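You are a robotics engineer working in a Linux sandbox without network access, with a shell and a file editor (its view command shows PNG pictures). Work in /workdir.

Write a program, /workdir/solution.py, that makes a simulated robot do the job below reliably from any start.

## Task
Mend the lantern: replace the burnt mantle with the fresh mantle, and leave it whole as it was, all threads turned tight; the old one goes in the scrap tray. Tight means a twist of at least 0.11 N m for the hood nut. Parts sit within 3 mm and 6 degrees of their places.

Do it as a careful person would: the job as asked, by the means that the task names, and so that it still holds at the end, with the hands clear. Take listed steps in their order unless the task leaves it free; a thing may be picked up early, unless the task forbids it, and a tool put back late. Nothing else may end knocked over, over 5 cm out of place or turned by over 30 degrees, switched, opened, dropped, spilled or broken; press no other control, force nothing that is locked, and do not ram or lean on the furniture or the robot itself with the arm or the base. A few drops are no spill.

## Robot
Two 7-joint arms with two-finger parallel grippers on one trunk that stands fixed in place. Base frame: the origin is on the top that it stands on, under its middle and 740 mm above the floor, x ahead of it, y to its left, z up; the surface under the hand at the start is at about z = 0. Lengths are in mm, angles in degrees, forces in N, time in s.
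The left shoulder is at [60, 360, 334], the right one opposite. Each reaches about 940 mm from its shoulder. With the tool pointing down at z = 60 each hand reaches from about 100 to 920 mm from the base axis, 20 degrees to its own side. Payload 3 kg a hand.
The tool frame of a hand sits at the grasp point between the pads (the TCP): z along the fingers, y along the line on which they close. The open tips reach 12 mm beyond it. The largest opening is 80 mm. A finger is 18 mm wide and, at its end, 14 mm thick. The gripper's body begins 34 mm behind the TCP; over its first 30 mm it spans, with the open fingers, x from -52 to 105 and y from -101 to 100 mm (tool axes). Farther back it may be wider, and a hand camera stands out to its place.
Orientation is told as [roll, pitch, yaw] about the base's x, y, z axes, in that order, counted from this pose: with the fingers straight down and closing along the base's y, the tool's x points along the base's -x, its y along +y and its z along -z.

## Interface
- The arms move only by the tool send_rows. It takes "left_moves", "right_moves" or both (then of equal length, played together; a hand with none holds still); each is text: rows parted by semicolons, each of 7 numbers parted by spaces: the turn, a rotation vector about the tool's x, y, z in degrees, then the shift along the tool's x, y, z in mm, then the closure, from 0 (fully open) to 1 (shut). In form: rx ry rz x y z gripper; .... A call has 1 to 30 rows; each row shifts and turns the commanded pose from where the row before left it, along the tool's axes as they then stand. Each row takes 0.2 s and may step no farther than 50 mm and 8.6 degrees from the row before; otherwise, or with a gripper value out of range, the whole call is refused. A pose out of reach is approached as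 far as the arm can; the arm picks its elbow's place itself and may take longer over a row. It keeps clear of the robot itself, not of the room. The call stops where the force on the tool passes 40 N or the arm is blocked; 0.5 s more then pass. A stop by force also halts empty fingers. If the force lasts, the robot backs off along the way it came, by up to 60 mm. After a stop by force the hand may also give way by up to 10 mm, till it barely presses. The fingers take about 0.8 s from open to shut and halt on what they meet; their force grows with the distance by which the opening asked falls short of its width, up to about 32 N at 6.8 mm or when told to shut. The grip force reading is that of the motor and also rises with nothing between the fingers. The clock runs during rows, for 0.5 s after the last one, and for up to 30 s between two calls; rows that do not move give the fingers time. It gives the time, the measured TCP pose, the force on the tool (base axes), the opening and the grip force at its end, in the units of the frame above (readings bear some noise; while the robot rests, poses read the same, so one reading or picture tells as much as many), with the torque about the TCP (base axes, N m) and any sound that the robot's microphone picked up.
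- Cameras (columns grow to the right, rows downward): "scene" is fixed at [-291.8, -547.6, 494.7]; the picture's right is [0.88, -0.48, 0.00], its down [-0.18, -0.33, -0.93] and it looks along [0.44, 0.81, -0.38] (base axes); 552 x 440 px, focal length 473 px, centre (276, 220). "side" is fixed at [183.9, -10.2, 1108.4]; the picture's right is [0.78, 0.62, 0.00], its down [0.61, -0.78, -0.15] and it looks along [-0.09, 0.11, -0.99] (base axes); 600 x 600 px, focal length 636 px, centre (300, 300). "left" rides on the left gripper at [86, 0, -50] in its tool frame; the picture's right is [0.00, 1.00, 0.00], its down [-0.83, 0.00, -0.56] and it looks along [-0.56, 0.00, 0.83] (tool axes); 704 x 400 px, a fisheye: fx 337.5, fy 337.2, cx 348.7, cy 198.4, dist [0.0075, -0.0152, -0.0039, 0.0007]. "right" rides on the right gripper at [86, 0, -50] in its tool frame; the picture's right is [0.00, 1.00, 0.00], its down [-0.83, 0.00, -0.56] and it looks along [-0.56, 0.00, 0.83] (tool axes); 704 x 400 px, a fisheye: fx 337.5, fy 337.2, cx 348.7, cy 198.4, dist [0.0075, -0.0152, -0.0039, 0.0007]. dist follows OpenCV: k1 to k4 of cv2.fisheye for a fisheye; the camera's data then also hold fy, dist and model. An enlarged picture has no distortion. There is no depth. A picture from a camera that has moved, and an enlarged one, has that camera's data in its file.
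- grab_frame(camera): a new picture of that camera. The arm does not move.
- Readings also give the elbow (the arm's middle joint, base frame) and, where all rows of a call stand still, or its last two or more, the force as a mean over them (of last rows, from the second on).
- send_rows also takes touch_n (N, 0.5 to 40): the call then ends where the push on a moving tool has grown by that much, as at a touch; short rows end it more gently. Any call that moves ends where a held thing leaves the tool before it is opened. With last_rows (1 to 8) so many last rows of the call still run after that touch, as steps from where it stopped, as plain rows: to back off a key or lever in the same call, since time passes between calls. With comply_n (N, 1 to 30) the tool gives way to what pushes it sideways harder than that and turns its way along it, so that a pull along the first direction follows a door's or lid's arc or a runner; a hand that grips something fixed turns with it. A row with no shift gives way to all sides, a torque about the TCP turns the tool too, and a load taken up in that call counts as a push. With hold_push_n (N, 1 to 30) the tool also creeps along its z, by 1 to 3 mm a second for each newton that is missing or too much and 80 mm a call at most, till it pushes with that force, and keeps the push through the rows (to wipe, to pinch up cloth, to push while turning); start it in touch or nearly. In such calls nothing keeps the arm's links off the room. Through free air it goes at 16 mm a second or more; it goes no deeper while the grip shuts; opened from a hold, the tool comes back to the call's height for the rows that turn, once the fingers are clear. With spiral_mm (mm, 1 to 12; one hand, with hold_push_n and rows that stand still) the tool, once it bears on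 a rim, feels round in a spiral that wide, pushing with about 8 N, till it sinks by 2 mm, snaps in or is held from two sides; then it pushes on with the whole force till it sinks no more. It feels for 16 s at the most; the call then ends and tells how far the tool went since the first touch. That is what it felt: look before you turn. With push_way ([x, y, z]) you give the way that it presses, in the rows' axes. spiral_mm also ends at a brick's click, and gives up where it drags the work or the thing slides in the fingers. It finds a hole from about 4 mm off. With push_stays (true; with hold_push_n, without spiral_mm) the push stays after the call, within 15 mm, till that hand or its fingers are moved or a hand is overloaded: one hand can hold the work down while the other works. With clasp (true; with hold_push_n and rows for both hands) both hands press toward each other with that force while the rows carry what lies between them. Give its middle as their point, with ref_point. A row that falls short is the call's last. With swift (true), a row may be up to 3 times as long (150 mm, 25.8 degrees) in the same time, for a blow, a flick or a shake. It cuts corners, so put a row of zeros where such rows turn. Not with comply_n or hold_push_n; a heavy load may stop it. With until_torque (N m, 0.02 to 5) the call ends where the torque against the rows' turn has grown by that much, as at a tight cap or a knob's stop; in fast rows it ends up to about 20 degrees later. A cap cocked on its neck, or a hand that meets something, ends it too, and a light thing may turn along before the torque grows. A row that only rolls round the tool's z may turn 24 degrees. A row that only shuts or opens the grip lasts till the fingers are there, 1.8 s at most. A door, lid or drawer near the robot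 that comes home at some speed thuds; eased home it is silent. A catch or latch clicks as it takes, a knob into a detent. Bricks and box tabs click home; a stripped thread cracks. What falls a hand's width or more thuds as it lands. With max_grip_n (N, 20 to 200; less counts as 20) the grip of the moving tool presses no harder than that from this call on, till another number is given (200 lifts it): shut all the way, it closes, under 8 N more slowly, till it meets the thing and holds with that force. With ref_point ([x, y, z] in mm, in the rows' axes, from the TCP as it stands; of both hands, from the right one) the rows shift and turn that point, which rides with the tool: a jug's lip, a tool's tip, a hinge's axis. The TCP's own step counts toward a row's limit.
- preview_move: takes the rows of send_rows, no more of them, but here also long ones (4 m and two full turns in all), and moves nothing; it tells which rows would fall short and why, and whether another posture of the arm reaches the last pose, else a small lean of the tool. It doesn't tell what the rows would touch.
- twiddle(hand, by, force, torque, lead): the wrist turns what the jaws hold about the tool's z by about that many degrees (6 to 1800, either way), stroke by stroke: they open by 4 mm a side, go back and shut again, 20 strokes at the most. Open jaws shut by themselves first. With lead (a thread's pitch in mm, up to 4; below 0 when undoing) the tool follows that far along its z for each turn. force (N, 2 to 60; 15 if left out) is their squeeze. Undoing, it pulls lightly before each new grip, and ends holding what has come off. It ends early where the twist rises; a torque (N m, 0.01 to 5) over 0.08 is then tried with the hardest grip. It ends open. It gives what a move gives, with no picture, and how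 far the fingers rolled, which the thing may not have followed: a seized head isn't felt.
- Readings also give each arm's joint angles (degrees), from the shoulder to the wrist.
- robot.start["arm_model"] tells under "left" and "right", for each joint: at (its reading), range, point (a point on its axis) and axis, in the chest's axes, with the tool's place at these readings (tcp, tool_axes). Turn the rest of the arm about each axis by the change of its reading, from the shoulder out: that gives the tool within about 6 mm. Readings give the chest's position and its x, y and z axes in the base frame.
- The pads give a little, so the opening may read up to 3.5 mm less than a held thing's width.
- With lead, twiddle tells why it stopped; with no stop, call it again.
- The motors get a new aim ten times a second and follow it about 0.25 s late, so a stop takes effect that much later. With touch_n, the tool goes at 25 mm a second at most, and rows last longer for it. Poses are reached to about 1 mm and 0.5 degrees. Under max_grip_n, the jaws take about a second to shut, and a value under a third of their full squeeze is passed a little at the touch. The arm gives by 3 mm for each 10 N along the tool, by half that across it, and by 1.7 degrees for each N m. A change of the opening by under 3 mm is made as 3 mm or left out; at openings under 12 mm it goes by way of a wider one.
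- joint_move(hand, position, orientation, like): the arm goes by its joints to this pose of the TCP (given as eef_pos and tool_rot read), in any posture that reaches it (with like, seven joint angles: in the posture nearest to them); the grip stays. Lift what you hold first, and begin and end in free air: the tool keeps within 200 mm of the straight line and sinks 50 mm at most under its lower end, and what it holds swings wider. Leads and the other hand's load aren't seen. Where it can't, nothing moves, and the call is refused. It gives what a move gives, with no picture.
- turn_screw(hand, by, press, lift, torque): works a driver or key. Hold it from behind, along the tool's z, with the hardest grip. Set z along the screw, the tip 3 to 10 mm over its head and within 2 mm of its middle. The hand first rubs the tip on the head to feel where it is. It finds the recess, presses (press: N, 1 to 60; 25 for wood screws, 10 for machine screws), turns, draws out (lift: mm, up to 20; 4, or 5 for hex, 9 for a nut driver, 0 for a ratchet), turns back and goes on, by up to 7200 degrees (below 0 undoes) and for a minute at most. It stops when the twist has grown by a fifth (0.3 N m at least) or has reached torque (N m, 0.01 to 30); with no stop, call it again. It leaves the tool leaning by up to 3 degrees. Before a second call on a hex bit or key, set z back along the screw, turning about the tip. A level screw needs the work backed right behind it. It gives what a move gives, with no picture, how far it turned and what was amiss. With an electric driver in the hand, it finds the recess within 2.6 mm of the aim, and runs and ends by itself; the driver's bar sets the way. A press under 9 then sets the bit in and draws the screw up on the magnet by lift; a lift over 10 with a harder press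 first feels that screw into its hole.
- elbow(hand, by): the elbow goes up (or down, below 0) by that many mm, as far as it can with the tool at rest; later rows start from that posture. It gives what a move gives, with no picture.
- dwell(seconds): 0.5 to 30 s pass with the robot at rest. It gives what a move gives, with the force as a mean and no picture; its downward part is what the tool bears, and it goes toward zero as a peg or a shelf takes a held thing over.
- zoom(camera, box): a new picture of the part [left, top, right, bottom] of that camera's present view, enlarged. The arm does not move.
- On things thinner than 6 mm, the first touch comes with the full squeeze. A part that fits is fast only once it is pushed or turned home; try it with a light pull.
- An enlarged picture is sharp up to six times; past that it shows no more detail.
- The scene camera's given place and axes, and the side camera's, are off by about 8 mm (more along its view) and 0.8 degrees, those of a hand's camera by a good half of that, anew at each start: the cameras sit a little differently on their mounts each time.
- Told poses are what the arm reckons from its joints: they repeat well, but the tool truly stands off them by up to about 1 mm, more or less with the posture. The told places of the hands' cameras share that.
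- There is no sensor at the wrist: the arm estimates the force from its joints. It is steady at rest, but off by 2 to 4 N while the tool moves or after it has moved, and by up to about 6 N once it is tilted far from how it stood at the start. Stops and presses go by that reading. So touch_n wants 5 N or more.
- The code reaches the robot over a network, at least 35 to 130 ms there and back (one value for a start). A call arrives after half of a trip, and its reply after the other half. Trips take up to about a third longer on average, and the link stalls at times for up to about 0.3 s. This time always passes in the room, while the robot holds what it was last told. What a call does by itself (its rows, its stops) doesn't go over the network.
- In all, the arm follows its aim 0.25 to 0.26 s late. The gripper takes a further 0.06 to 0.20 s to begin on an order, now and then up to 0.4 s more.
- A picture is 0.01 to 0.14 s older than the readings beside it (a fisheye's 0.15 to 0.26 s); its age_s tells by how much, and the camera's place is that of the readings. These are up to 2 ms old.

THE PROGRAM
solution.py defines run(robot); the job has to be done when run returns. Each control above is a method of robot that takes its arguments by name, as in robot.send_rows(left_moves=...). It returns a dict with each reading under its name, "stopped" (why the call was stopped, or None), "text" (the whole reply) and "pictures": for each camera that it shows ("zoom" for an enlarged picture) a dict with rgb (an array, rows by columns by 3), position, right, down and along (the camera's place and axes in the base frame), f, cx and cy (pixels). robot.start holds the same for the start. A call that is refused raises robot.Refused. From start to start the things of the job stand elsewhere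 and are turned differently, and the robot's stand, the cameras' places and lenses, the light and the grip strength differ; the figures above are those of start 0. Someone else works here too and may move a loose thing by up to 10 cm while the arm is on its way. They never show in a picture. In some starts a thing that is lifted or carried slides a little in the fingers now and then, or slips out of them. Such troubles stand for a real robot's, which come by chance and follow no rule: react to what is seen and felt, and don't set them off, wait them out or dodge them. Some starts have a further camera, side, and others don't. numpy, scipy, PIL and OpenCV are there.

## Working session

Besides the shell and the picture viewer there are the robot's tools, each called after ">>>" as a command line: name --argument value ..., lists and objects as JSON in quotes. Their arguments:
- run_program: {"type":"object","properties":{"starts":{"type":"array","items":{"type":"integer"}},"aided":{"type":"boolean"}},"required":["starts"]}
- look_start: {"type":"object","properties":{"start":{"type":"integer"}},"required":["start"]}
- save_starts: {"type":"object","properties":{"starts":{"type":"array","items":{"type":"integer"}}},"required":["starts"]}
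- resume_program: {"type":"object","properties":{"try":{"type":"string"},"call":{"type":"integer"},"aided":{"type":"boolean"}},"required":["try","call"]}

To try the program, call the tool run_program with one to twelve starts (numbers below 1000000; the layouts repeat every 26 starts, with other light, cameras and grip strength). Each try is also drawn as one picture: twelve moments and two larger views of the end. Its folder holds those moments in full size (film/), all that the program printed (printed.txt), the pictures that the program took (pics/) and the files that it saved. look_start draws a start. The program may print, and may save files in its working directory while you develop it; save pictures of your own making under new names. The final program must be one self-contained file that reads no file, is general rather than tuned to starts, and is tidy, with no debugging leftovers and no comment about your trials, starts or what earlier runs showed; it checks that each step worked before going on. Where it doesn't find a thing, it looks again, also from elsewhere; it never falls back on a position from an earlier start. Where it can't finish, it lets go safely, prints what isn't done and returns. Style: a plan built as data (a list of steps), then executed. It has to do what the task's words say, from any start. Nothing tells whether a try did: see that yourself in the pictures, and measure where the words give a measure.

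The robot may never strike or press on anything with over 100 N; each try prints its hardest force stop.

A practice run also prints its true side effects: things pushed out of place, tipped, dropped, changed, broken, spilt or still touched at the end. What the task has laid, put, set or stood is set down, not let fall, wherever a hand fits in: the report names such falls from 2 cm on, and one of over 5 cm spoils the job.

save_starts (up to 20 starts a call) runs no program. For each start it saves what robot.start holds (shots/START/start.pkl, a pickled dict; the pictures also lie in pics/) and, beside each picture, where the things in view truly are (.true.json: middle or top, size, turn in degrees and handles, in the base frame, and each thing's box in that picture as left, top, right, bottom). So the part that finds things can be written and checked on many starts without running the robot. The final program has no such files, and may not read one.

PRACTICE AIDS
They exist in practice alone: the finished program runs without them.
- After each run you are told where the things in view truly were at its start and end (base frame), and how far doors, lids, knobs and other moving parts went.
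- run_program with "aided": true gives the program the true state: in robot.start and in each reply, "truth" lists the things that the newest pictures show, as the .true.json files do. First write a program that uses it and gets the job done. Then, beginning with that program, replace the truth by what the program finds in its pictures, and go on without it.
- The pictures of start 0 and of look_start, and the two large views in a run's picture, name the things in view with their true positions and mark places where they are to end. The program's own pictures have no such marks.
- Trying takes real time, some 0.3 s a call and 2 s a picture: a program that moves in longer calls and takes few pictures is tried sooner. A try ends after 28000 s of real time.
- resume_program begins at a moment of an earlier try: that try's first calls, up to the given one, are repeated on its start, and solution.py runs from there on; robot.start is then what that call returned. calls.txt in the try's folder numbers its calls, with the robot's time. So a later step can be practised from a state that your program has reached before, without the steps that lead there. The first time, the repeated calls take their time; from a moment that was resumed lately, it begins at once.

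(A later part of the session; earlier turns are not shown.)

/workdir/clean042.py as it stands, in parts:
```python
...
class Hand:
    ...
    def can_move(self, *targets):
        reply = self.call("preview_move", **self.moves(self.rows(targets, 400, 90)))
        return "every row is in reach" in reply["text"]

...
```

>>> run_program --starts '[2622,2623,2624,2625,2638,2639,2640,2641,2642,2643,2644,2645]' --aided false

```text
start 2622: the program ran to its end; ended at 1129 s after 737 calls; force stops 0; side effects: none; picture: runs/047_start2622/film.png
truly, at the start (base frame, mm): fresh mantle middle [128.0, -215.0, 19.0], turned -42.0 degrees; lantern globe middle [160.0, -100.0, 157.0], turned 90.0 degrees; globe guard middle [160.0, -100.0, 158.0], turned 90.0 degrees; lantern hood middle [160.0, -100.0, 198.0], turned 90.0 degrees; hood nut middle [160.0, -100.0, 216.0], turned 90.0 degrees; burnt mantle middle [160.0, -100.0, 159.0], turned 90.0 degrees; scrap tray inside top [159.0, 93.0, 4.0], turned 70.0 degrees
truly, at the end (base frame, mm): fresh mantle middle [160.0, -100.0, 159.0], turned -109.0 degrees; lantern globe middle [160.0, -99.0, 157.0], turned 87.0 degrees; globe guard middle [159.0, -100.0, 158.0], turned 89.0 degrees; lantern hood middle [159.0, -100.0, 198.0], turned 88.0 degrees; hood nut middle [159.0, -99.0, 216.0], turned 156.0 degrees; burnt mantle middle [166.0, 113.0, 23.0], turned 97.0 degrees; scrap tray inside top [159.0, 93.0, 4.0], turned 70.0 degrees
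raise the arms
look over the table
calibrate the left camera
calibrate the right camera
find the other things
note where the lantern stands
clear the way for the fresh mantle
unscrew the nut
take off the nut
take off the hood
take off the guard
  setback: the left arm stopped: stopped in row 10 (left hand): the held thing left the tool; the commanded pose is now the measured one
take off the globe
put the burnt mantle in the scrap tray
put on the fresh mantle
put on the globe
put on the guard
put on the hood
put on the nut
tighten the nut
  its twist rose by 0.14 N m
put the lantern back where it stood
withdraw the hands
the lantern is mended

start 2623: the program ran to its end; ended at 1203 s after 767 calls; force stops 0; side effects: none; picture: runs/047_start2623/film.png
truly, at the start (base frame, mm): fresh mantle middle [153.0, -96.0, 19.0], turned 123.0 degrees; lantern globe middle [240.0, -200.0, 157.0], turned -90.0 degrees; globe guard middle [240.0, -200.0, 158.0], turned -90.0 degrees; lantern hood middle [240.0, -200.0, 198.0], turned -90.0 degrees; hood nut middle [240.0, -200.0, 216.0], turned -90.0 degrees; burnt mantle middle [240.0, -200.0, 159.0], turned -90.0 degrees; scrap tray inside top [305.0, -433.0, 4.0], turned -60.0 degrees; leaflet middle [567.0, 12.0, 133.0], turned -82.0 degrees; scrap tray middle [305.0, -433.0, 15.0], turned -60.0 degrees
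truly, at the end (base frame, mm): fresh mantle middle [239.0, -199.0, 159.0], turned 116.0 degrees; lantern globe middle [239.0, -199.0, 157.0], turned -82.0 degrees; globe guard middle [239.0, -198.0, 158.0], turned -88.0 degrees; lantern hood middle [239.0, -198.0, 198.0], turned -90.0 degrees; hood nut middle [239.0, -199.0, 216.0], turned -68.0 degrees; burnt mantle middle [320.0, -426.0, 23.0], turned -77.0 degrees; scrap tray inside top [305.0, -433.0, 4.0], turned -60.0 degrees
raise the arms
look over the table
calibrate the left camera
calibrate the right camera
find the other things
note where the lantern stands
clear the way for the fresh mantle
unscrew the nut
take off the nut
take off the hood
take off the guard
take off the globe
put the burnt mantle in the scrap tray
put on the fresh mantle
put on the globe
  setback: the globe is not where it was expected
  setback: the right arm stopped: stopped in row 5 (right hand): the held thing left the tool; the commanded pose is now the measured one
put on the guard
put on the hood
put on the nut
tighten the nut
  its twist rose by 0.12 N m
put the lantern back where it stood
withdraw the hands
the lantern is mended

start 2624: the program ran to its end; ended at 1109 s after 714 calls; force stops 0; side effects: none; picture: runs/047_start2624/film.png
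truly, at the start (base frame, mm): fresh mantle middle [276.0, 337.0, 19.0], turned 143.0 degrees; lantern globe middle [240.0, 200.0, 157.0], turned -90.0 degrees; globe guard middle [240.0, 200.0, 158.0], turned -90.0 degrees; lantern hood middle [240.0, 200.0, 198.0], turned -90.0 degrees; hood nut middle [240.0, 200.0, 216.0], turned -90.0 degrees; burnt mantle middle [240.0, 200.0, 159.0], turned -90.0 degrees; scrap tray inside top [134.0, -41.0, 4.0], turned -64.0 degrees; leaflet middle [502.0, 506.0, 133.0], turned -86.0 degrees
truly, at the end (base frame, mm): fresh mantle middle [239.0, 198.0, 159.0], turned 114.0 degrees; lantern hood middle [239.0, 198.0, 198.0], turned -84.0 degrees; hood nut middle [240.0, 198.0, 216.0], turned -32.0 degrees; scrap tray inside top [134.0, -41.0, 4.0], turned -64.0 degrees
raise the arms
look over the table
calibrate the left camera
calibrate the right camera
find the other things
note where the lantern stands
clear the way for the fresh mantle
unscrew the nut
take off the nut
take off the hood
take off the guard
take off the globe
put the burnt mantle in the scrap tray
put on the fresh mantle
put on the globe
put on the guard
put on the hood
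put on the nut
tighten the nut
  its twist rose by 0.11 N m
put the lantern back where it stood
withdraw the hands
the lantern is mended

start 2625: the program ran to its end; ended at 1116 s after 728 calls; force stops 0; side effects: none; picture: runs/047_start2625/film.png
truly, at the start (base frame, mm): fresh mantle middle [333.0, -167.0, 12.0], turned 176.0 degrees; lantern globe middle [160.0, -100.0, 157.0], turned 90.0 degrees; globe guard middle [160.0, -100.0, 158.0], turned 90.0 degrees; lantern hood middle [160.0, -100.0, 198.0], turned 90.0 degrees; hood nut middle [160.0, -100.0, 216.0], turned 90.0 degrees; burnt mantle middle [160.0, -100.0, 159.0], turned 90.0 degrees; scrap tray inside top [169.0, 85.0, 4.0], turned 79.0 degrees
truly, at the end (base frame, mm): fresh mantle middle [161.0, -100.0, 159.0], turned 147.0 degrees; lantern globe middle [160.0, -100.0, 157.0], turned 137.0 degrees; globe guard middle [160.0, -101.0, 158.0], turned 94.0 degrees; lantern hood middle [160.0, -101.0, 198.0], turned 76.0 degrees; hood nut middle [160.0, -101.0, 216.0], turned 96.0 degrees; burnt mantle middle [180.0, 84.0, 23.0], turned 79.0 degrees; scrap tray inside top [169.0, 85.0, 4.0], turned 79.0 degrees
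raise the arms
look over the table
calibrate the left camera
calibrate the right camera
find the other things
note where the lantern stands
clear the way for the fresh mantle
unscrew the nut
take off the nut
take off the hood
  setback: the left arm stopped: stopped in row 9 (left hand): the held thing left the tool; the commanded pose is now the measured one
take off the guard
take off the globe
put the burnt mantle in the scrap tray
put on the fresh mantle
put on the globe
  setback: the globe is not where it was expected
put on the guard
put on the hood
put on the nut
tighten the nut
  its twist rose by 0.13 N m
put the lantern back where it stood
withdraw the hands
the lantern is mended

start 2638: the program ran to its end; ended at 1172 s after 752 calls; force stops 1, the hardest at 50 N; side effects: none; picture: runs/047_start2638/film.png
truly, at the start (base frame, mm): fresh mantle middle [153.0, 254.0, 19.0], turned -5.0 degrees; lantern globe middle [140.0, 0.0, 157.0], turned -90.0 degrees; globe guard middle [140.0, 0.0, 158.0], turned -90.0 degrees; lantern hood middle [140.0, 0.0, 198.0], turned -90.0 degrees; hood nut middle [140.0, 0.0, 216.0], turned -90.0 degrees; scrap tray inside top [20.0, -195.0, 4.0], turned -110.0 degrees; leaflet middle [552.0, 199.0, 133.0], turned -91.0 degrees
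truly, at the end (base frame, mm): fresh mantle middle [140.0, -4.0, 159.0], turned -3.0 degrees; lantern globe middle [140.0, -4.0, 157.0], turned -91.0 degrees; globe guard middle [140.0, -5.0, 158.0], turned -93.0 degrees; lantern hood middle [140.0, -4.0, 198.0], turned -85.0 degrees; hood nut middle [140.0, -3.0, 216.0], turned -36.0 degrees; burnt mantle middle [8.0, -226.0, 23.0], turned 11.0 degrees; scrap tray inside top [20.0, -195.0, 4.0], turned -110.0 degrees
raise the arms
look over the table
calibrate the left camera
calibrate the right camera
find the other things
note where the lantern stands
clear the way for the fresh mantle
unscrew the nut
take off the nut
take off the hood
take off the guard
take off the globe
put the burnt mantle in the scrap tray
put on the fresh mantle
put on the globe
put on the guard
put on the hood
  setback: the hood is not where it was expected
put on the nut
  setback: joint_move was refused: it found no way there; nothing moved
tighten the nut
  its twist rose by 0.12 N m
put the lantern back where it stood
withdraw the hands
the lantern is mended

start 2639: the program ran to its end; ended at 1078 s after 716 calls; force stops 0; side effects: none; picture: runs/047_start2639/film.png
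truly, at the start (base frame, mm): fresh mantle middle [289.0, 180.0, 19.0], turned 94.0 degrees; lantern globe middle [190.0, 50.0, 157.0], turned -90.0 degrees; globe guard middle [190.0, 50.0, 158.0], turned -90.0 degrees; lantern hood middle [190.0, 50.0, 198.0], turned -90.0 degrees; hood nut middle [190.0, 50.0, 216.0], turned -90.0 degrees; burnt mantle middle [190.0, 50.0, 159.0], turned -90.0 degrees; scrap tray inside top [281.0, -177.0, 4.0], turned -106.0 degrees; leaflet middle [580.0, 281.0, 133.0], turned -96.0 degrees
truly, at the end (base frame, mm): fresh mantle middle [190.0, 49.0, 159.0], turned 92.0 degrees; lantern globe middle [190.0, 48.0, 157.0], turned -91.0 degrees; globe guard middle [190.0, 49.0, 158.0], turned -91.0 degrees; lantern hood middle [190.0, 49.0, 198.0], turned -92.0 degrees; hood nut middle [190.0, 49.0, 216.0], turned -61.0 degrees; burnt mantle middle [293.0, -181.0, 23.0], turned -71.0 degrees; scrap tray inside top [281.0, -177.0, 4.0], turned -106.0 degrees
raise the arms
look over the table
calibrate the left camera
calibrate the right camera
find the other things
note where the lantern stands
clear the way for the fresh mantle
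unscrew the nut
take off the nut
take off the hood
take off the guard
take off the globe
put the burnt mantle in the scrap tray
put on the fresh mantle
put on the globe
put on the guard
put on the hood
put on the nut
tighten the nut
  its twist rose by 0.14 N m
put the lantern back where it stood
withdraw the hands
  setback: joint_move was refused: it found no way there; nothing moved
the lantern is mended

start 2640: the program ran to its end; ended at 1023 s after 692 calls; force stops 0; side effects: none; picture: runs/047_start2640/film.png
truly, at the start (base frame, mm): fresh mantle middle [243.0, -217.0, 19.0], turned -72.0 degrees; lantern globe middle [160.0, 0.0, 157.0], turned 90.0 degrees; globe guard middle [160.0, 0.0, 158.0], turned 90.0 degrees; lantern hood middle [160.0, 0.0, 198.0], turned 90.0 degrees; hood nut middle [160.0, 0.0, 216.0], turned 90.0 degrees; scrap tray inside top [185.0, 201.0, 4.0], turned 104.0 degrees
truly, at the end (base frame, mm): fresh mantle middle [164.0, 4.0, 159.0], turned -104.0 degrees; lantern globe middle [163.0, 3.0, 157.0], turned 92.0 degrees; globe guard middle [164.0, 3.0, 158.0], turned 90.0 degrees; lantern hood middle [165.0, 3.0, 198.0], turned 92.0 degrees; hood nut middle [164.0, 3.0, 216.0], turned -176.0 degrees; burnt mantle middle [197.0, 202.0, 23.0], turned 74.0 degrees; scrap tray inside top [185.0, 201.0, 4.0], turned 104.0 degrees
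raise the arms
look over the table
calibrate the left camera
calibrate the right camera
find the other things
note where the lantern stands
clear the way for the fresh mantle
unscrew the nut
take off the nut
take off the hood
take off the guard
take off the globe
put the burnt mantle in the scrap tray
put on the fresh mantle
put on the globe
put on the guard
put on the hood
put on the nut
tighten the nut
  its twist rose by 0.12 N m
put the lantern back where it stood
withdraw the hands
the lantern is mended

start 2641: the program ran to its end; ended at 1043 s after 704 calls; force stops 0; side effects: none; picture: runs/047_start2641/film.png
truly, at the start (base frame, mm): fresh mantle middle [232.0, 66.0, 19.0], turned -45.0 degrees; lantern globe middle [190.0, -50.0, 157.0], turned -90.0 degrees; globe guard middle [190.0, -50.0, 158.0], turned -90.0 degrees; lantern hood middle [190.0, -50.0, 198.0], turned -90.0 degrees; hood nut middle [190.0, -50.0, 216.0], turned -90.0 degrees; burnt mantle middle [190.0, -50.0, 159.0], turned -90.0 degrees; scrap tray inside top [265.0, -231.0, 4.0], turned -99.0 degrees; leaflet middle [551.0, 234.0, 133.0], turned -82.0 degrees
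truly, at the end (base frame, mm): fresh mantle middle [197.0, -40.0, 159.0], turned -50.0 degrees; lantern globe middle [196.0, -40.0, 157.0], turned -89.0 degrees; globe guard middle [196.0, -40.0, 158.0], turned -86.0 degrees; lantern hood middle [196.0, -41.0, 198.0], turned -88.0 degrees; hood nut middle [197.0, -40.0, 216.0], turned -70.0 degrees; burnt mantle middle [283.0, -234.0, 23.0], turned -116.0 degrees; scrap tray inside top [265.0, -231.0, 4.0], turned -99.0 degrees
raise the arms
look over the table
calibrate the left camera
calibrate the right camera
find the other things
note where the lantern stands
clear the way for the fresh mantle
unscrew the nut
take off the nut
take off the hood
take off the guard
take off the globe
put the burnt mantle in the scrap tray
put on the fresh mantle
put on the globe
put on the guard
  setback: the fingers did not close on the guard
put on the hood
put on the nut
tighten the nut
  its twist rose by 0.15 N m
put the lantern back where it stood
withdraw the hands
the lantern is mended

start 2642: the program ran to its end; ended at 1149 s after 722 calls; force stops 0; side effects: none; picture: runs/047_start2642/film.png
truly, at the start (base frame, mm): fresh mantle middle [188.0, 304.0, 19.0], turned -175.0 degrees; lantern globe middle [190.0, 150.0, 157.0], turned -90.0 degrees; globe guard middle [190.0, 150.0, 158.0], turned -90.0 degrees; lantern hood middle [190.0, 150.0, 198.0], turned -90.0 degrees; hood nut middle [190.0, 150.0, 216.0], turned -90.0 degrees; burnt mantle middle [190.0, 150.0, 159.0], turned -90.0 degrees; scrap tray inside top [171.0, -72.0, 4.0], turned -119.0 degrees; leaflet middle [445.0, 446.0, 133.0], turned -98.0 degrees
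truly, at the end (base frame, mm): fresh mantle middle [188.0, 157.0, 159.0], turned 155.0 degrees; lantern globe middle [187.0, 156.0, 157.0], turned -92.0 degrees; globe guard middle [189.0, 156.0, 158.0], turned -94.0 degrees; lantern hood middle [187.0, 157.0, 198.0], turned -94.0 degrees; hood nut middle [188.0, 156.0, 216.0], turned -12.0 degrees; burnt mantle middle [185.0, -79.0, 23.0], turned -103.0 degrees; scrap tray inside top [171.0, -72.0, 4.0], turned -119.0 degrees
raise the arms
look over the table
calibrate the left camera
calibrate the right camera
find the other things
note where the lantern stands
clear the way for the fresh mantle
unscrew the nut
take off the nut
take off the hood
take off the guard
take off the globe
put the burnt mantle in the scrap tray
put on the fresh mantle
  setback: the fresh mantle is not where it was expected
put on the globe
put on the guard
put on the hood
put on the nut
tighten the nut
  its twist rose by 0.14 N m
put the lantern back where it stood
withdraw the hands
the lantern is mended

start 2643: the program ran to its end; ended at 1178 s after 767 calls; force stops 0; side effects: none; picture: runs/047_start2643/film.png
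truly, at the start (base frame, mm): fresh mantle middle [209.0, 302.0, 19.0], turned -16.0 degrees; lantern globe middle [190.0, 50.0, 157.0], turned -90.0 degrees; globe guard middle [190.0, 50.0, 158.0], turned -90.0 degrees; lantern hood middle [190.0, 50.0, 198.0], turned -90.0 degrees; hood nut middle [190.0, 50.0, 216.0], turned -90.0 degrees; burnt mantle middle [190.0, 50.0, 159.0], turned -90.0 degrees; scrap tray inside top [211.0, -204.0, 4.0], turned -65.0 degrees; leaflet middle [540.0, 210.0, 133.0], turned -81.0 degrees
truly, at the end (base frame, mm): fresh mantle middle [182.0, 45.0, 159.0], turned -44.0 degrees; lantern globe middle [184.0, 45.0, 157.0], turned -101.0 degrees; globe guard middle [182.0, 45.0, 158.0], turned -83.0 degrees; lantern hood middle [182.0, 45.0, 198.0], turned -87.0 degrees; hood nut middle [183.0, 45.0, 216.0], turned 6.0 degrees; scrap tray inside top [211.0, -204.0, 4.0], turned -65.0 degrees
raise the arms
look over the table
calibrate the left camera
calibrate the right camera
find the other things
note where the lantern stands
clear the way for the fresh mantle
unscrew the nut
take off the nut
take off the hood
take off the guard
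take off the globe
put the burnt mantle in the scrap tray
put on the fresh mantle
  setback: the fingers met something on their way to the fresh mantle
  setback: the fingers met something on their way to the fresh mantle
  setback: the fingers met something on their way to the fresh mantle
  setback: the fingers met something on their way to the fresh mantle
  setback: the fingers met something on their way to the fresh mantle
put on the globe
put on the guard
put on the hood
put on the nut
tighten the nut
  its twist rose by 0.11 N m
put the lantern back where it stood
withdraw the hands
the lantern is mended

start 2644: the program ran to its end; ended at 1118 s after 724 calls; force stops 0; side effects: none; picture: runs/047_start2644/film.png
truly, at the start (base frame, mm): fresh mantle middle [299.0, 343.0, 19.0], turned 46.0 degrees; lantern globe middle [240.0, 200.0, 157.0], turned -90.0 degrees; globe guard middle [240.0, 200.0, 158.0], turned -90.0 degrees; lantern hood middle [240.0, 200.0, 198.0], turned -90.0 degrees; hood nut middle [240.0, 200.0, 216.0], turned -90.0 degrees; burnt mantle middle [240.0, 200.0, 159.0], turned -90.0 degrees; scrap tray inside top [143.0, -46.0, 4.0], turned -54.0 degrees; leaflet middle [440.0, 604.0, 133.0], turned -101.0 degrees
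truly, at the end (base frame, mm): fresh mantle middle [238.0, 196.0, 159.0], turned 104.0 degrees; lantern globe middle [239.0, 196.0, 157.0], turned -87.0 degrees; globe guard middle [238.0, 195.0, 158.0], turned -87.0 degrees; lantern hood middle [238.0, 196.0, 198.0], turned -90.0 degrees; hood nut middle [239.0, 196.0, 216.0], turned -29.0 degrees; scrap tray inside top [143.0, -46.0, 4.0], turned -54.0 degrees
raise the arms
look over the table
calibrate the left camera
calibrate the right camera
find the other things
note where the lantern stands
clear the way for the fresh mantle
unscrew the nut
take off the nut
take off the hood
take off the guard
take off the globe
put the burnt mantle in the scrap tray
put on the fresh mantle
put on the globe
put on the guard
put on the hood
put on the nut
tighten the nut
  its twist rose by 0.16 N m
put the lantern back where it stood
withdraw the hands
the lantern is mended

start 2645: the program ran to its end; ended at 1275 s after 872 calls; force stops 1, the hardest at 53 N; side effects: none; picture: runs/047_start2645/film.png
truly, at the start (base frame, mm): fresh mantle middle [164.0, 35.0, 12.0], turned -34.0 degrees; lantern globe middle [254.0, 170.0, 157.0], turned 45.0 degrees; globe guard middle [254.0, 170.0, 158.0], turned 45.0 degrees; lantern hood middle [254.0, 170.0, 198.0], turned 45.0 degrees; hood nut middle [254.0, 170.0, 216.0], turned 45.0 degrees; burnt mantle middle [254.0, 170.0, 159.0], turned 45.0 degrees; scrap tray inside top [409.0, 302.0, 4.0], turned 34.0 degrees
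truly, at the end (base frame, mm): fresh mantle middle [259.0, 170.0, 159.0], turned -68.0 degrees; lantern globe middle [258.0, 171.0, 157.0], turned 38.0 degrees; globe guard middle [258.0, 169.0, 158.0], turned 40.0 degrees; lantern hood middle [258.0, 169.0, 198.0], turned 40.0 degrees; hood nut middle [258.0, 170.0, 216.0], turned 127.0 degrees; burnt mantle middle [416.0, 294.0, 23.0], turned 13.0 degrees; scrap tray inside top [409.0, 302.0, 4.0], turned 34.0 degrees
raise the arms
look over the table
calibrate the left camera
calibrate the right camera
find the other things
note where the lantern stands
clear the way for the fresh mantle
unscrew the nut
take off the nut
take off the hood
take off the guard
take off the globe
put the burnt mantle in the scrap tray
put on the fresh mantle
put on the globe
put on the guard
put on the hood
put on the nut
tighten the nut
  setback: the right arm stopped: stopped in row 1 (right hand): the force on the tool passed its limit at 53 N (the readings are from after the stop); the commanded pose is now the measured one
  its twist rose by 0.12 N m
put the lantern back where it stood
withdraw the hands
the lantern is mended
```

```bash
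cd /workdir && cp solution.py clean047.py && rm -rf src_bak047 && cp -r src src_bak047 && ls runs/047_start2643 && head -5 runs/047_start2643/calls.txt | cut -c1-300 && grep -n "touch_n" runs/047_start2643/calls.txt | cut -c1-60 | sed -n 1,60p
```

```text
calls.txt
film
film.png
pics
printed.txt
solution.py
1 6.6 s send_rows
2 8.6 s send_rows
3 15.2 s send_rows
4 19.8 s send_rows
5 23.9 s send_rows
```

View /workdir/runs/047_start2643/film.png

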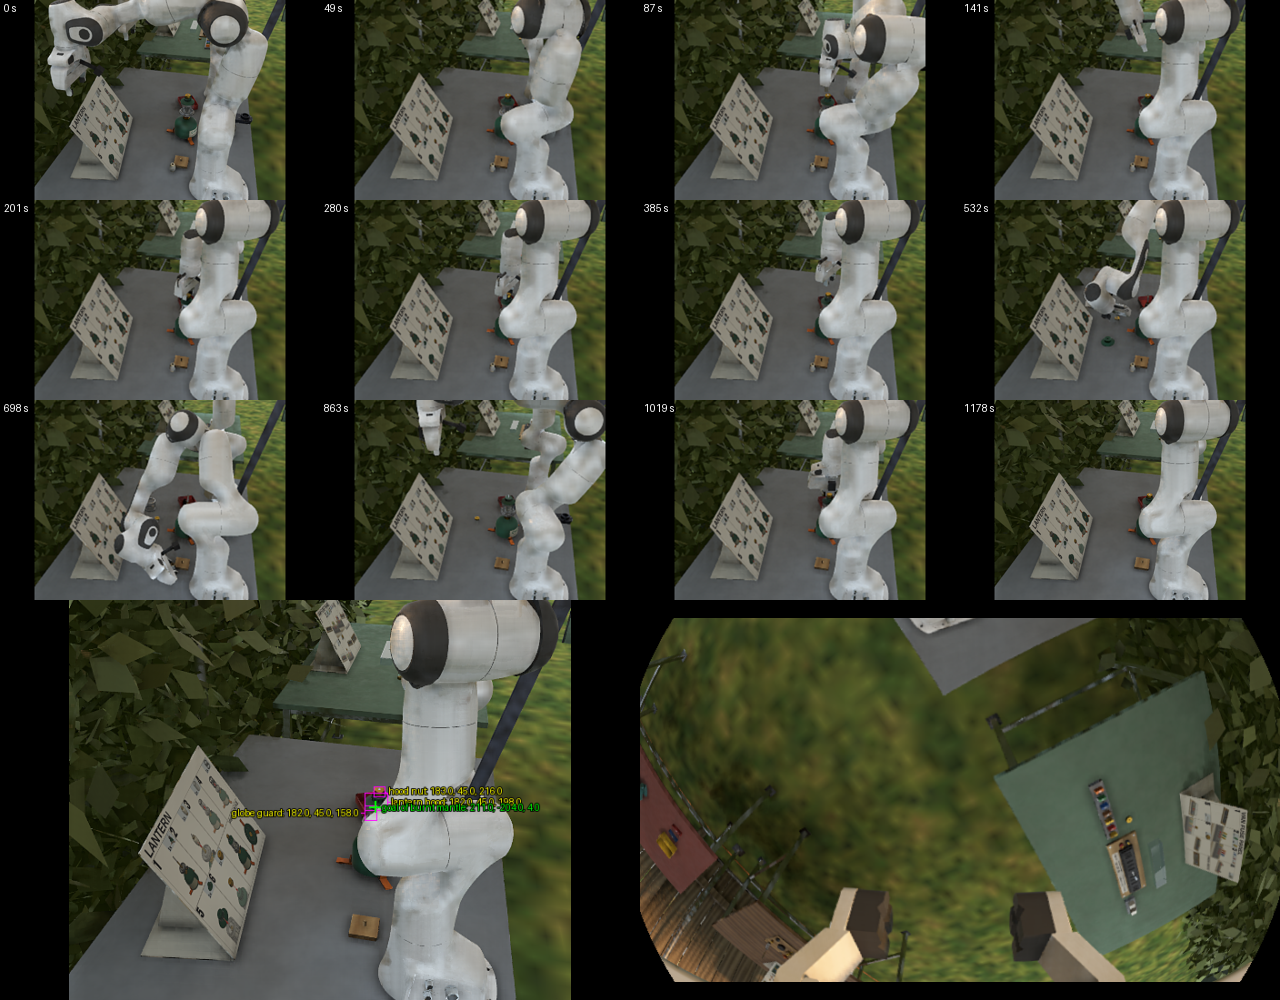

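```bash
cd /workdir && awk '$2>650 && $2<790' runs/047_start2643/calls.txt | tr '\n' ';' | sed 's/ s / /g; s/send_rows/S/g; s/joint_move/J/g; s/preview_move/P/g' ; echo; ls runs/047_start2643/pics | grep png | tr '\n' ' ' | cut -c1-6000 | tail -c 2200; echo; grep -n "met something" runs/045_start*/log.txt
```

```text
413 650.8 J;414 652.5 J;415 653.3 S;416 653.5 P;417 653.5 zoom;418 654.8 S;419 658.3 S;420 662.7 S;421 669.6 J;422 671.3 J;423 673.0 J;424 674.8 J;425 677.1 J;426 679.3 J;427 681.6 J;428 684.8 J;429 687.0 J;430 690.1 J;431 691.8 J;432 693.0 S;433 693.2 P;434 693.2 zoom;435 694.5 S;436 697.9 S;437 698.9 S;438 700.3 S;439 703.7 S;440 703.8 zoom;441 705.6 S;442 705.7 zoom;443 707.0 S;444 713.7 S;445 716.7 S;446 717.7 S;447 719.6 S;448 719.7 zoom;449 720.5 zoom;450 725.9 J;451 727.1 J;452 729.0 J;453 730.8 J;454 731.8 S;455 731.9 P;456 732.0 zoom;457 733.2 S;458 736.5 S;459 738.0 S;460 739.8 S;461 742.3 S;462 742.4 zoom;463 744.3 S;464 744.4 zoom;465 745.7 S;466 752.3 S;467 756.0 S;468 757.1 S;469 764.9 S;470 766.1 S;471 767.9 S;472 768.0 zoom;473 768.6 zoom;474 774.0 J;475 775.9 J;476 777.6 J;477 778.6 S;478 778.7 P;479 778.8 zoom;480 780.1 S;481 783.3 S;482 784.8 S;483 786.6 S;484 789.8 S;485 789.9 zoom;
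000_left.png 000_right.png 000_scene.png 000_side.png 014_left.png 015_zoom.png 017_zoom.png 018_zoom.png 020_zoom.png 022_left.png 025_left.png 027_right.png 030_right.png 032_right.png 041_zoom.png 044_zoom.png 046_zoom.png 049_zoom.png 051_zoom.png 053_zoom.png 066_zoom.png 070_zoom.png 073_zoom.png 077_zoom.png 081_zoom.png 085_zoom.png 089_right.png 090_zoom.png 091_zoom.png 092_zoom.png 093_zoom.png 094_zoom.png 095_zoom.png 096_zoom.png 097_zoom.png 098_zoom.png 099_zoom.png 100_zoom.png 102_zoom.png 103_zoom.png 106_right.png 107_zoom.png 108_zoom.png 109_zoom.png 111_zoom.png 112_zoom.png 113_zoom.png 114_zoom.png 115_zoom.png 116_zoom.png 117_zoom.png 118_zoom.png 119_zoom.png 120_zoom.png 122_zoom.png 123_zoom.png 126_right.png 134_zoom.png 135_zoom.png 192_zoom.png 193_zoom.png 249_zoom.png 250_zoom.png 304_zoom.png 305_zoom.png 315_zoom.png 316_zoom.png 322_zoom.png 329_zoom.png 336_zoom.png 343_zoom.png 351_zoom.png 357_zoom.png 364_zoom.png 371_zoom.png 378_zoom.png 384_zoom.png 391_zoom.png 398_zoom.png 403_zoom.png 411_zoom.png 413_zoom.png 419_zoom.png 426_zoom.png 436_zoom.png 445_zoom.png 455_zoom.png 464_zoom.png 482_zoom.png 489_zoom.png 491_zoom.png 497_zoom.png 498_zoom.png 505_zoom.png 512_zoom.png 514_zoom.png 522_zoom.png 523_zoom.png 530_zoom.png 536_zoom.png 538_zoom.png 547_zoom.png 548_zoom.png 554_zoom.png 560_zoom.png 562_zoom.png 567_zoom.png 568_zoom.png 580_zoom.png 586_zoom.png 588_zoom.png 596_zoom.png 597_zoom.png 604_zoom.png 605_zoom.png 657_zoom.png 658_zoom.png 710_zoom.png 711_zoom.png 818_zoom.png 819_zoom.png 

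runs/045_start2612/log.txt:521:## [427 t684 r17]   setback: the fingers met something on their way to the fresh mantle
runs/045_start2617/log.txt:483:## [382 t568 r17]   setback: the fingers met something on their way to the fresh mantle
```

```bash
cd /workdir && cat src/f_route.py src/b_arm.py
```

```text
# ---------------------------------------------------------------------------- choosing the moves

STROKES = (120, 64)           # the nut is turned in long strokes, or in short ones where room is tight
LIFTS = (30, 70, 150, 245)    # heights at which a part may be carried over the table
LOOK_BACK = 65.0              # the hand stands back by this much to look before it acts
# How the open fingers stand round a part: spare opening, side, cost. From one side, a finger draws it in as it shuts.
CENTRED = ((16, 0, 0), (7, 0, 0.25))
ONE_SIDED = ((99, -1, 0.8), (99, 1, 0.8))
# Room wanted for: the hand's body, the jaws, the joints (degrees), the arm to itself, its links, the load.
ROOM_AT_WORK = np.array([6, 1.3, 5, 10, 12, 12])
ROOM_IN_TRAVEL = np.array([25, 25, 3, 15, 30, 0])
SELF_GUARD = (25, 35)         # the robot keeps the hand's body and the jaws this much farther from its own arms


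def on_lantern(pose):
    return pose.place[..., 2] > 100


def rolled(tool, angle):
    return Pose(tool.place, tool.frame @ turn(angle * UP))


@dataclass
class Route:
    """A way to carry a part, or many of them in arrays. `hold` is the tool's pose in the part's axes."""
    posture: np.ndarray
    source: Pose
    hold: Pose
    width: np.ndarray
    gape: np.ndarray          # the opening with which the hand comes to the part
    opening: np.ndarray       # and that with which it lets go
    goal: Pose
    lift: np.ndarray
    cost: np.ndarray

    def __getitem__(self, index):
        return Route(*(field[index] for field in vars(self).values()))

    def over(self, pose):
        rise = np.where(on_lantern(pose), ABOVE_ROD - pose.place[..., 2], self.lift)
        return (pose @ self.hold).shifted(np.multiply.outer(rise, UP))

    def transit(self):
        """The tool's halts from the lift to where it looks at the goal. It leaves and nears the lantern on the level."""
        first, last = self.over(self.source), self.over(self.goal)
        away = first.shifted(LOOK_BACK * unit((last.place - first.place) * [1, 1, 0]))
        short = last.shifted(-LOOK_BACK * compass(facing(last.frame)))
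        return [first] + [away] * bool(on_lantern(self.source).any()) + [short if on_lantern(self.goal).any() else last]

    def stops(self):
        return self.transit() + [self.over(self.goal), self.goal @ self.hold]

    def back_from(self, pose):
        return pose @ self.hold @ upright(-LOOK_BACK * UP)

    def passing(self, rooms):
        """Those that leave room enough, the tighter ones at a higher cost."""
        strain = ROOM_AT_WORK[:rooms.shape[1]] / np.maximum(rooms, 0.1)
        return replace(self, cost=self.cost + (strain ** 2).sum(1))[strain.max(1) < 1]

    def cheapest_first(self):
        return self[np.argsort(self.cost)]


class Planner:
    """Tries moves of one arm against the world, with the other arm as it stands in `other_posture`."""

    def __init__(self, world, arm, other, other_posture, part=None):
        self.arm, self.part, self.random = arm, part, world.random
        balls = zip(other.balls(other_posture[None])[0], other.ball_size)
        hand = other.tool(other_posture[None])[0] @ upright((28, 0, -140))
        other_arm = [Solid(hand, 0, 152, (82, 101))] + [Solid(upright(at), skin=size + 5) for at, size in balls]
        self.solids = world.solids([LANTERN, *world.stack] if part is LANTERN else [part]) + other_arm + [world.uncharted]
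        self.guarded = [self.solids + [replace(solid, skin=solid.skin + margin) for solid in world.columns + other_arm]
                        for margin in SELF_GUARD]

    def pick(self, routes, count):
        """So many of the routes, by lot, the cheap ones being the likelier."""
        return routes[np.argsort(routes.cost - 0.25 * self.random.gumbel(size=len(routes.cost)))[:count]]

    def hand_rooms(self, tools, openings):
        keys = np.c_[tools.place, 20 * tools.frame.reshape(-1, 9), openings].round()
        _, first, back = np.unique(keys, axis=0, return_index=True, return_inverse=True)
        rooms = [np.c_[least_gap(self.guarded[0], tools[some].carry(HAND_POINTS)),
                       least_gap(self.guarded[1], tools[some].carry(jaw_points(openings[some])))]
                 for some in np.array_split(first, len(first) // 500 + 1)]
        return np.concatenate(rooms)[back.ravel()]

    def rooms(self, postures, openings, loads=None):
        """The room that each posture leaves, as in ROOM_AT_WORK. `loads` are the carried part's poses."""
        arm, outer = self.arm, self.arm.far_out
        return np.c_[self.hand_rooms(arm.tool(postures), openings), arm.slack(postures), arm.own_gap(postures),
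                     least_gap(self.solids, arm.balls(postures)[:, outer], arm.ball_size[outer]),
                     np.full(len(postures), ROOMY) if loads is None else least_gap(self.solids, loads.carry(self.part.rims))]

    def sift(self, routes, legs, loaded=()):
        """The routes that get through these tool poses in turn; the part counts on the `loaded` legs."""
        postures, least = routes.posture.copy(), np.full((len(routes.cost), 6), ROOMY)
        for leg, (start, end) in enumerate(zip([self.arm.tool(postures)] + legs, legs)):
            for tools in steps_between(start, end, 25 if leg in loaded else 40, 20):
                live = np.flatnonzero((least > ROOM_AT_WORK).all(1))
                postures[live], there = self.arm.follow(postures[live], tools[live], 4)
                loads = tools[live] @ routes.hold[live].undone() if leg in loaded else None
                least[live] = np.minimum(least[live], self.rooms(postures[live], routes.opening[live], loads) * there[:, None])
        return routes.passing(least)

    def keeps_clear(self, posture, stops):
        """Whether the links keep clear on straight lines from this very posture through the tool poses."""
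        postures = [posture[None]]
        for start, end in zip([self.arm.tool(posture[None])] + stops, stops):
            for tool in steps_between(start, in_a_row([end]), 25, 15):
                postures.append(self.arm.follow(postures[-1], tool, 4)[0])
        return self.rooms(np.concatenate(postures), np.zeros(len(postures)))[:, 4].min() > 0

    def postured(self, routes):
        """Routes with the postures in which the arm gets to where they begin."""
        routes = self.pick(routes.passing(self.hand_rooms(routes.source @ routes.hold, routes.opening)), 100)
        postures, index = self.arm.reach(routes.source @ routes.hold, self.random)
        failures = (np.abs(postures[:, None] - np.reshape(self.arm.shunned, (-1, 7))).max(2) < 15).sum(1)
        costs = routes.cost[index] + norm(postures[:, [2, 4]] / 270) ** 2 + failures
        routes = replace(routes[index], posture=postures, cost=costs)[failures < 3]
        return self.pick(routes.passing(self.rooms(routes.posture, routes.opening)), 120)

    def stands(self, tools, costs=0.0):
        """Ways to stand at any of these tool poses with the hand open."""
        nothing = np.zeros(len(tools.place))
        routes = Route(nothing, tools, in_a_row([AS_IT_IS] * len(nothing)), nothing, nothing + 80, nothing + 80, tools, nothing,
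                       nothing + costs)
        return self.postured(routes).cheapest_first()

    def grasps(self, sources, grips, styles=CENTRED):
        """Ways to take the part at any of these poses, as routes that lead nowhere yet."""
        which, heading, tilt, height, width, roll, x, z, cost, spare, side, dearer = np.array([
            (which, heading, tilt, grip.height, grip.width, grip.roll, *grip.at, grip.cost, *style) for grip in grips
            for which, heading, tilt, style in product(range(len(sources.place)), grip.headings, grip.tilts, styles)]).T
        openings, frames = np.minimum(width + spare, 80), tool_frame(heading, tilt) @ turn(np.outer(roll, UP))
        aside = (side * (openings - width - 12) / 2)[:, None] * frames[..., 1]
        sources = sources[which.astype(int)] @ Pose(aside, np.eye(3))
        holds = Pose(np.outer(height, UP) - apply(frames, np.c_[x, 0 * x, z]), frames)
        too_low = 2.5 - (sources @ holds).carry(FINGER_POINTS)[..., 2].min(1)
        holds = holds.shifted(-np.clip(too_low, 0, 3)[:, None] * holds.axis)
        tools, routes = sources @ holds, Route(cost, sources, holds, width, openings, openings, sources, 0 * cost, cost + dearer)
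        routes = self.postured(routes[(np.abs(tools.frame[:, 2, 1]) < 0.1) & (tools.axis[:, 2] < -0.3)])
        for share in (0, 0.5):
            shutting = routes.width + share * (routes.gape - routes.width)
            routes = routes[self.hand_rooms(routes.source @ routes.hold, shutting)[:, 1] > ROOM_AT_WORK[1]]
        routes = self.sift(routes, [routes.back_from(routes.source)])
        return replace(routes, opening=np.minimum(routes.gape, routes.width + CENTRED[0][0]))

    def twists(self, grasps, stroke):
        """The grasps that leave room for a stroke either way."""
        legs = [rolled(grasps.source @ grasps.hold, share * stroke) for share in (-0.5, 0.5)]
        return self.sift(grasps, legs).cheapest_first()

    def carries(self, grasps, goals, goal_costs):
        """Routes from these grasps to any of the goals."""
        grasp, lift = grid(range(len(grasps.cost)), LIFTS).T
        routes = replace(grasps[grasp.astype(int)], lift=lift)
        routes.cost += np.abs(lift - 70) / 400
        routes = self.pick(self.sift(routes, [routes.over(routes.source)]), 120)
        route, goal = grid(range(len(routes.cost)), range(len(goal_costs))).astype(int).T
        routes = replace(routes[route], goal=goals[goal])
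        start, end = routes.source @ routes.hold, routes.goal @ routes.hold
        swing = angle_between(start, end)
        routes.cost += goal_costs[goal] + 0.6 * (swing / 120) ** 2 + norm(end.place - start.place) / 600
        routes = self.pick(routes[(end.axis[:, 2] < 0) & (swing < 175)], 12000)
        routes = self.pick(routes.passing(self.hand_rooms(routes.goal @ routes.hold, routes.opening)), 2500)
        start, end = routes.transit()[-2:]
        rooms = np.min([self.hand_rooms(start.towards(end, share), routes.opening) for share in (0.15, 0.4, 0.7)], 0)
        routes = self.pick(routes[(rooms > ROOM_AT_WORK[:2]).all(1)], 700)
        postures, there = self.arm.trace(routes.posture, [routes.goal @ routes.hold], 150)
        return self.sound(self.pick(routes.passing(self.rooms(postures, routes.opening) * there[:, None]), 200))

    def sound(self, routes):
        """The routes that can be run from end to end."""
        legs = routes.stops()
        return self.sift(routes, legs + [routes.back_from(routes.goal)], range(1, len(legs) - 1)).cheapest_first()

    def turned_about(self, routes):
        """The same routes the other way, from the postures in which they end."""
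        postures, _ = self.arm.trace(routes.posture, routes.stops(), 40)
        return self.sound(replace(routes, posture=postures, source=routes.goal, goal=routes.source))

    def waypoints(self, start, end):
        """The two postures, and others that may be of use on the way from one to the other."""
        trail = np.array(self.arm.trail + [start])
        halfway = self.arm.tool(trail[:-1]).towards(self.arm.tool(trail[1:]), 0.5)
        stops = [start, end, self.arm.rest, *trail[:-1], *self.arm.follow((trail[:-1] + trail[1:]) / 2, halfway)[0]]
        for one, other in ((start, end), (end, start)):
            stops += [np.r_[one[:joints], other[joints:]] for joints in (1, 3)]
            stops += [np.r_[one[0], rest] + angle * OUTWARD for angle in (-15, 15, 35) for rest in (one[1:], self.arm.tall[1:])]
            tool = self.arm.tool(one[None])
            for up, back in ((70, 0), (200, 0), (0, 90), (130, 130)):
                stops.append(self.arm.follow(one[None], tool.shifted(up * UP - back * tool.axis), 10)[0][0])
            stops += list(one + self.random.normal(0, 20, (10, 7)))
        stops = np.array(stops)
        return np.r_[stops[:2], stops[2:][(self.rooms(stops[2:], np.full(len(stops) - 2, 70)) > ROOM_AT_WORK).all(1)]]

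    def way(self, start, end):
        """Postures that lead from one to another in straight joint moves; none if there is no way."""
        stops = self.waypoints(start, end)
        cramped = np.maximum(0.4 * ROOM_IN_TRAVEL - self.rooms(stops[:2], np.full(2, 70)), 0)
        counts = (np.abs(stops[:, None] - stops).max(2) / 5).astype(int) + 3
        costs, checked = 3 + 0.1 * counts, np.zeros(counts.shape, bool)
        while True:
            total, before = dijkstra(costs, indices=1, return_predecessors=True)
            chain = [0]
            while chain[-1] != 1:
                chain.append(before[chain[-1]])
            if total[0] > 2000 or checked[chain[:-1], chain[1:]].all():
                return list(stops[chain[1:]]) if total[0] <= 2000 else []
            i, j = next(leg for leg in zip(chain, chain[1:]) if not checked[leg])
            postures = np.linspace(stops[i], stops[j], counts[i, j] + 2)[1:-1]
            near_ends = np.clip(2 - np.abs(postures[:, None] - stops[:2])[..., :6].max(2) / 8, 0, 1)
            rooms = self.rooms(postures, np.full(len(postures), 70)) + (near_ends[..., None] * cramped).max(1)
            costs[[i, j], [j, i]] += np.maximum((ROOM_IN_TRAVEL / np.maximum(rooms, 0.1)) ** 4 - 0.3, 0).sum()
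            checked[[i, j], [j, i]] = True


# ---------------------------------------------------------------------------- the arms

MIDDLE = np.array([280.0, 0, 0])    # both hands have room here; the arms stand tall and face it to look
OUTWARD = -np.eye(7)[0]             # the change of posture that turns an arm away from the other
HAND_BOXES = np.array([((-19, 19), (-101, 101), (-60, -34)),    # x, y and z spans in the tool frame
                       ((-31, 31), (-100, 100), (-140, -58)),
                       ((-54, -31), (-30, 30), (-75, -39)),
                       ((28, 80), (-22, 22), (-95, -66)),
                       ((72, 110), (-22, 22), (-78, -44))])
FINGER_BOXES = [((-9, 9), (0, 14), (-6, 12)), ((-10, 10), (0, 24), (-34, -16))]


def box_points(boxes, spacing):
    """Points on the faces of boxes."""
    found = []
    for spans in boxes:
        points = grid(*[np.linspace(a, b, int(np.ceil((b - a) / spacing)) + 1) for a, b in spans])
        found.append(points[np.isclose(points[:, :, None], spans).any((1, 2))])
    return np.concatenate(found)


BODY_POINTS = box_points(HAND_BOXES, 21)
IN_PALM = (np.abs(BODY_POINTS) < [20, 45, 57]).all(1)
HAND_POINTS = BODY_POINTS[~IN_PALM]
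FINGER_POINTS = box_points(FINGER_BOXES, 10)


def jaw_points(openings):
    """Points on the fingers and on the palm between them: what has to come close to things."""
    one = FINGER_POINTS + np.multiply.outer(openings, [[0, 0.5, 0]])
    return np.concatenate([one, one * [1, -1, 1], np.tile(BODY_POINTS[IN_PALM], (len(one), 1, 1))], 1)


class Arm:
    """Kinematics of one arm for many postures at once, with its links as balls."""

    def __init__(self, start, name):
        model, chest = start["arm_model"][name], np.array(start["chest position"])
        self.name = name
        self.zero = np.array(model["at"], float)
        self.low, self.high = np.array(model["range"], float).T
        self.points = np.array(model["point"]) + chest
        self.axes = unit(np.array(model["axis"], float))
        self.tcp = np.array(model["tcp"]) + chest
        self.frame = Rotation.from_matrix(np.array(model["tool_axes"]).T).as_matrix()
        self.base = self.points[0] * [1, 1, 0]
        self.tall = np.array([heading_of(MIDDLE - self.base) * self.axes[0, 2], -12, 0, 48, 0, 150, 0])
        self.rest = self.tall
        self.trail = [self.zero]      # the postures that it has lately been in
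        self.shunned = []             # postures from which a route has failed
        _, shoulder, upper, elbow, wrist, _, flange = self.points
        a = self.axes
        forearm, inward = unit(a[4] * np.dot(a[4], wrist - elbow)), a[5] * a[0, 2]
        balls = [(1, shoulder + s * a[1], 62) for s in (-70, 0, 70)]
        balls += [(1, shoulder + s * a[1] - 70 * UP, 56) for s in (-28, 28)]
        balls += [(2, shoulder + s * (upper - shoulder), 62) for s in (0.35, 0.6, 0.85)]
        balls += [(3, elbow + s * a[3], 60) for s in (-50, 50)]
        balls += [(4, wrist - s * forearm, 60) for s in (330, 270, 210)]
        balls += [(4, wrist - s * forearm + 70 * inward, 42) for s in (160, 110, 60)]
        balls += [(4, wrist + s * inward, 54) for s in (0, 70)]
        balls += [(5, flange - s * self.frame[:, 2], 52) for s in (50, 95, 135)]
        self.ball_link, self.ball_centre, self.ball_size = (np.array(column) for column in zip(*balls))
        self.far_out = np.arange(len(balls)) > 6    # the balls that are well away from the shoulder

    def links(self, postures):
        """How each link is turned and shifted from where the model has it."""
        spin, shift = np.eye(3), np.zeros(3)
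        spins, shifts = [], []
        for point, axis, angle in zip(self.points, self.axes, (postures - self.zero).T):
            step = turn(np.outer(angle, axis))
            shift = shift + apply(spin, point - step @ point)
            spin = spin @ step
            spins.append(spin)
            shifts.append(shift)
        return np.stack(spins, 1), np.stack(shifts, 1)

    def tool(self, postures):
        spins, shifts = self.links(postures)
        return Pose(spins[:, 6] @ self.tcp + shifts[:, 6], spins[:, 6] @ self.frame)

    def balls(self, postures):
        spins, shifts = self.links(postures)
        return apply(spins[:, self.ball_link], self.ball_centre) + shifts[:, self.ball_link]

    def follow(self, postures, tools, rounds=5):
        """Least joint motion to the tool poses; gives the postures and which of them got there."""
        for _ in range(rounds):
            spins, shifts = self.links(postures)
            tcp = spins[:, 6] @ self.tcp + shifts[:, 6]
            miss = np.c_[(tools.place - tcp) / 300,
                         np.radians(turn_vector(tools.frame @ inverse(spins[:, 6] @ self.frame)))]
            axes = apply(spins, self.axes)
            arms = tcp[:, None] - apply(spins, self.points) - shifts
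            jacobian = np.concatenate([np.cross(axes, arms) / 300, axes], 2)
            step = apply(jacobian, np.linalg.solve(inverse(jacobian) @ jacobian + 1e-3 * np.eye(6), miss[..., None])[..., 0])
            step /= np.maximum(1, np.abs(step).max(1) / 0.4)[:, None]
            postures = np.clip(postures + np.degrees(step), self.low, self.high)
        return postures, norm(miss) < 0.004

    def trace(self, postures, legs, stride):
        """Follows straight lines through the tool poses in turn."""
        for end in legs:
            for tools in steps_between(self.tool(postures), end, stride, 10 + stride / 5):
                postures, there = self.follow(postures, tools, 4)
        return postures, there

    def reach(self, tools, random):
        """Postures for the tool poses, from many first guesses; gives them and the pose that each belongs to."""
        index = np.resize(np.arange(len(tools.place)), min(60 * len(tools.place), 1200))
        postures = random.normal([0, -10, 0, 125, 0, 60, -45], [0, 30, 50, 0, 60, 0, 80], (len(index), 7))
        postures[:, 0] = heading_of(tools.place[index] - self.base) * self.axes[0, 2] - postures[:, 2]
        postures, there = self.follow(np.clip(postures, self.low, self.high), tools[index], 24)
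        return postures[there], index[there]

    def slack(self, postures):
        """Degrees left to the nearest joint limit; a stretched elbow counts as a limit."""
        to_limit = np.minimum(postures - self.low, self.high - postures).min(1)
        return np.minimum(to_limit, postures[:, 3] - 38)

    def own_gap(self, postures):
        """The least room between the arm's shoulder end and its forearm or hand."""
        balls, inner, outer = self.balls(postures), self.ball_link < 3, self.ball_link > 3
        apart = norm(balls[:, inner, None] - balls[:, None, outer][:, :, 2:]) - self.ball_size[outer][2:]
        local = self.tool(postures).undone().carry(balls[:, inner])[:, :, None]
        to_hand = norm(local - np.clip(local, HAND_BOXES[..., 0], HAND_BOXES[..., 1]))
        return (np.minimum(apart.min(2), to_hand.min(2)) - self.ball_size[inner]).min(1)
```

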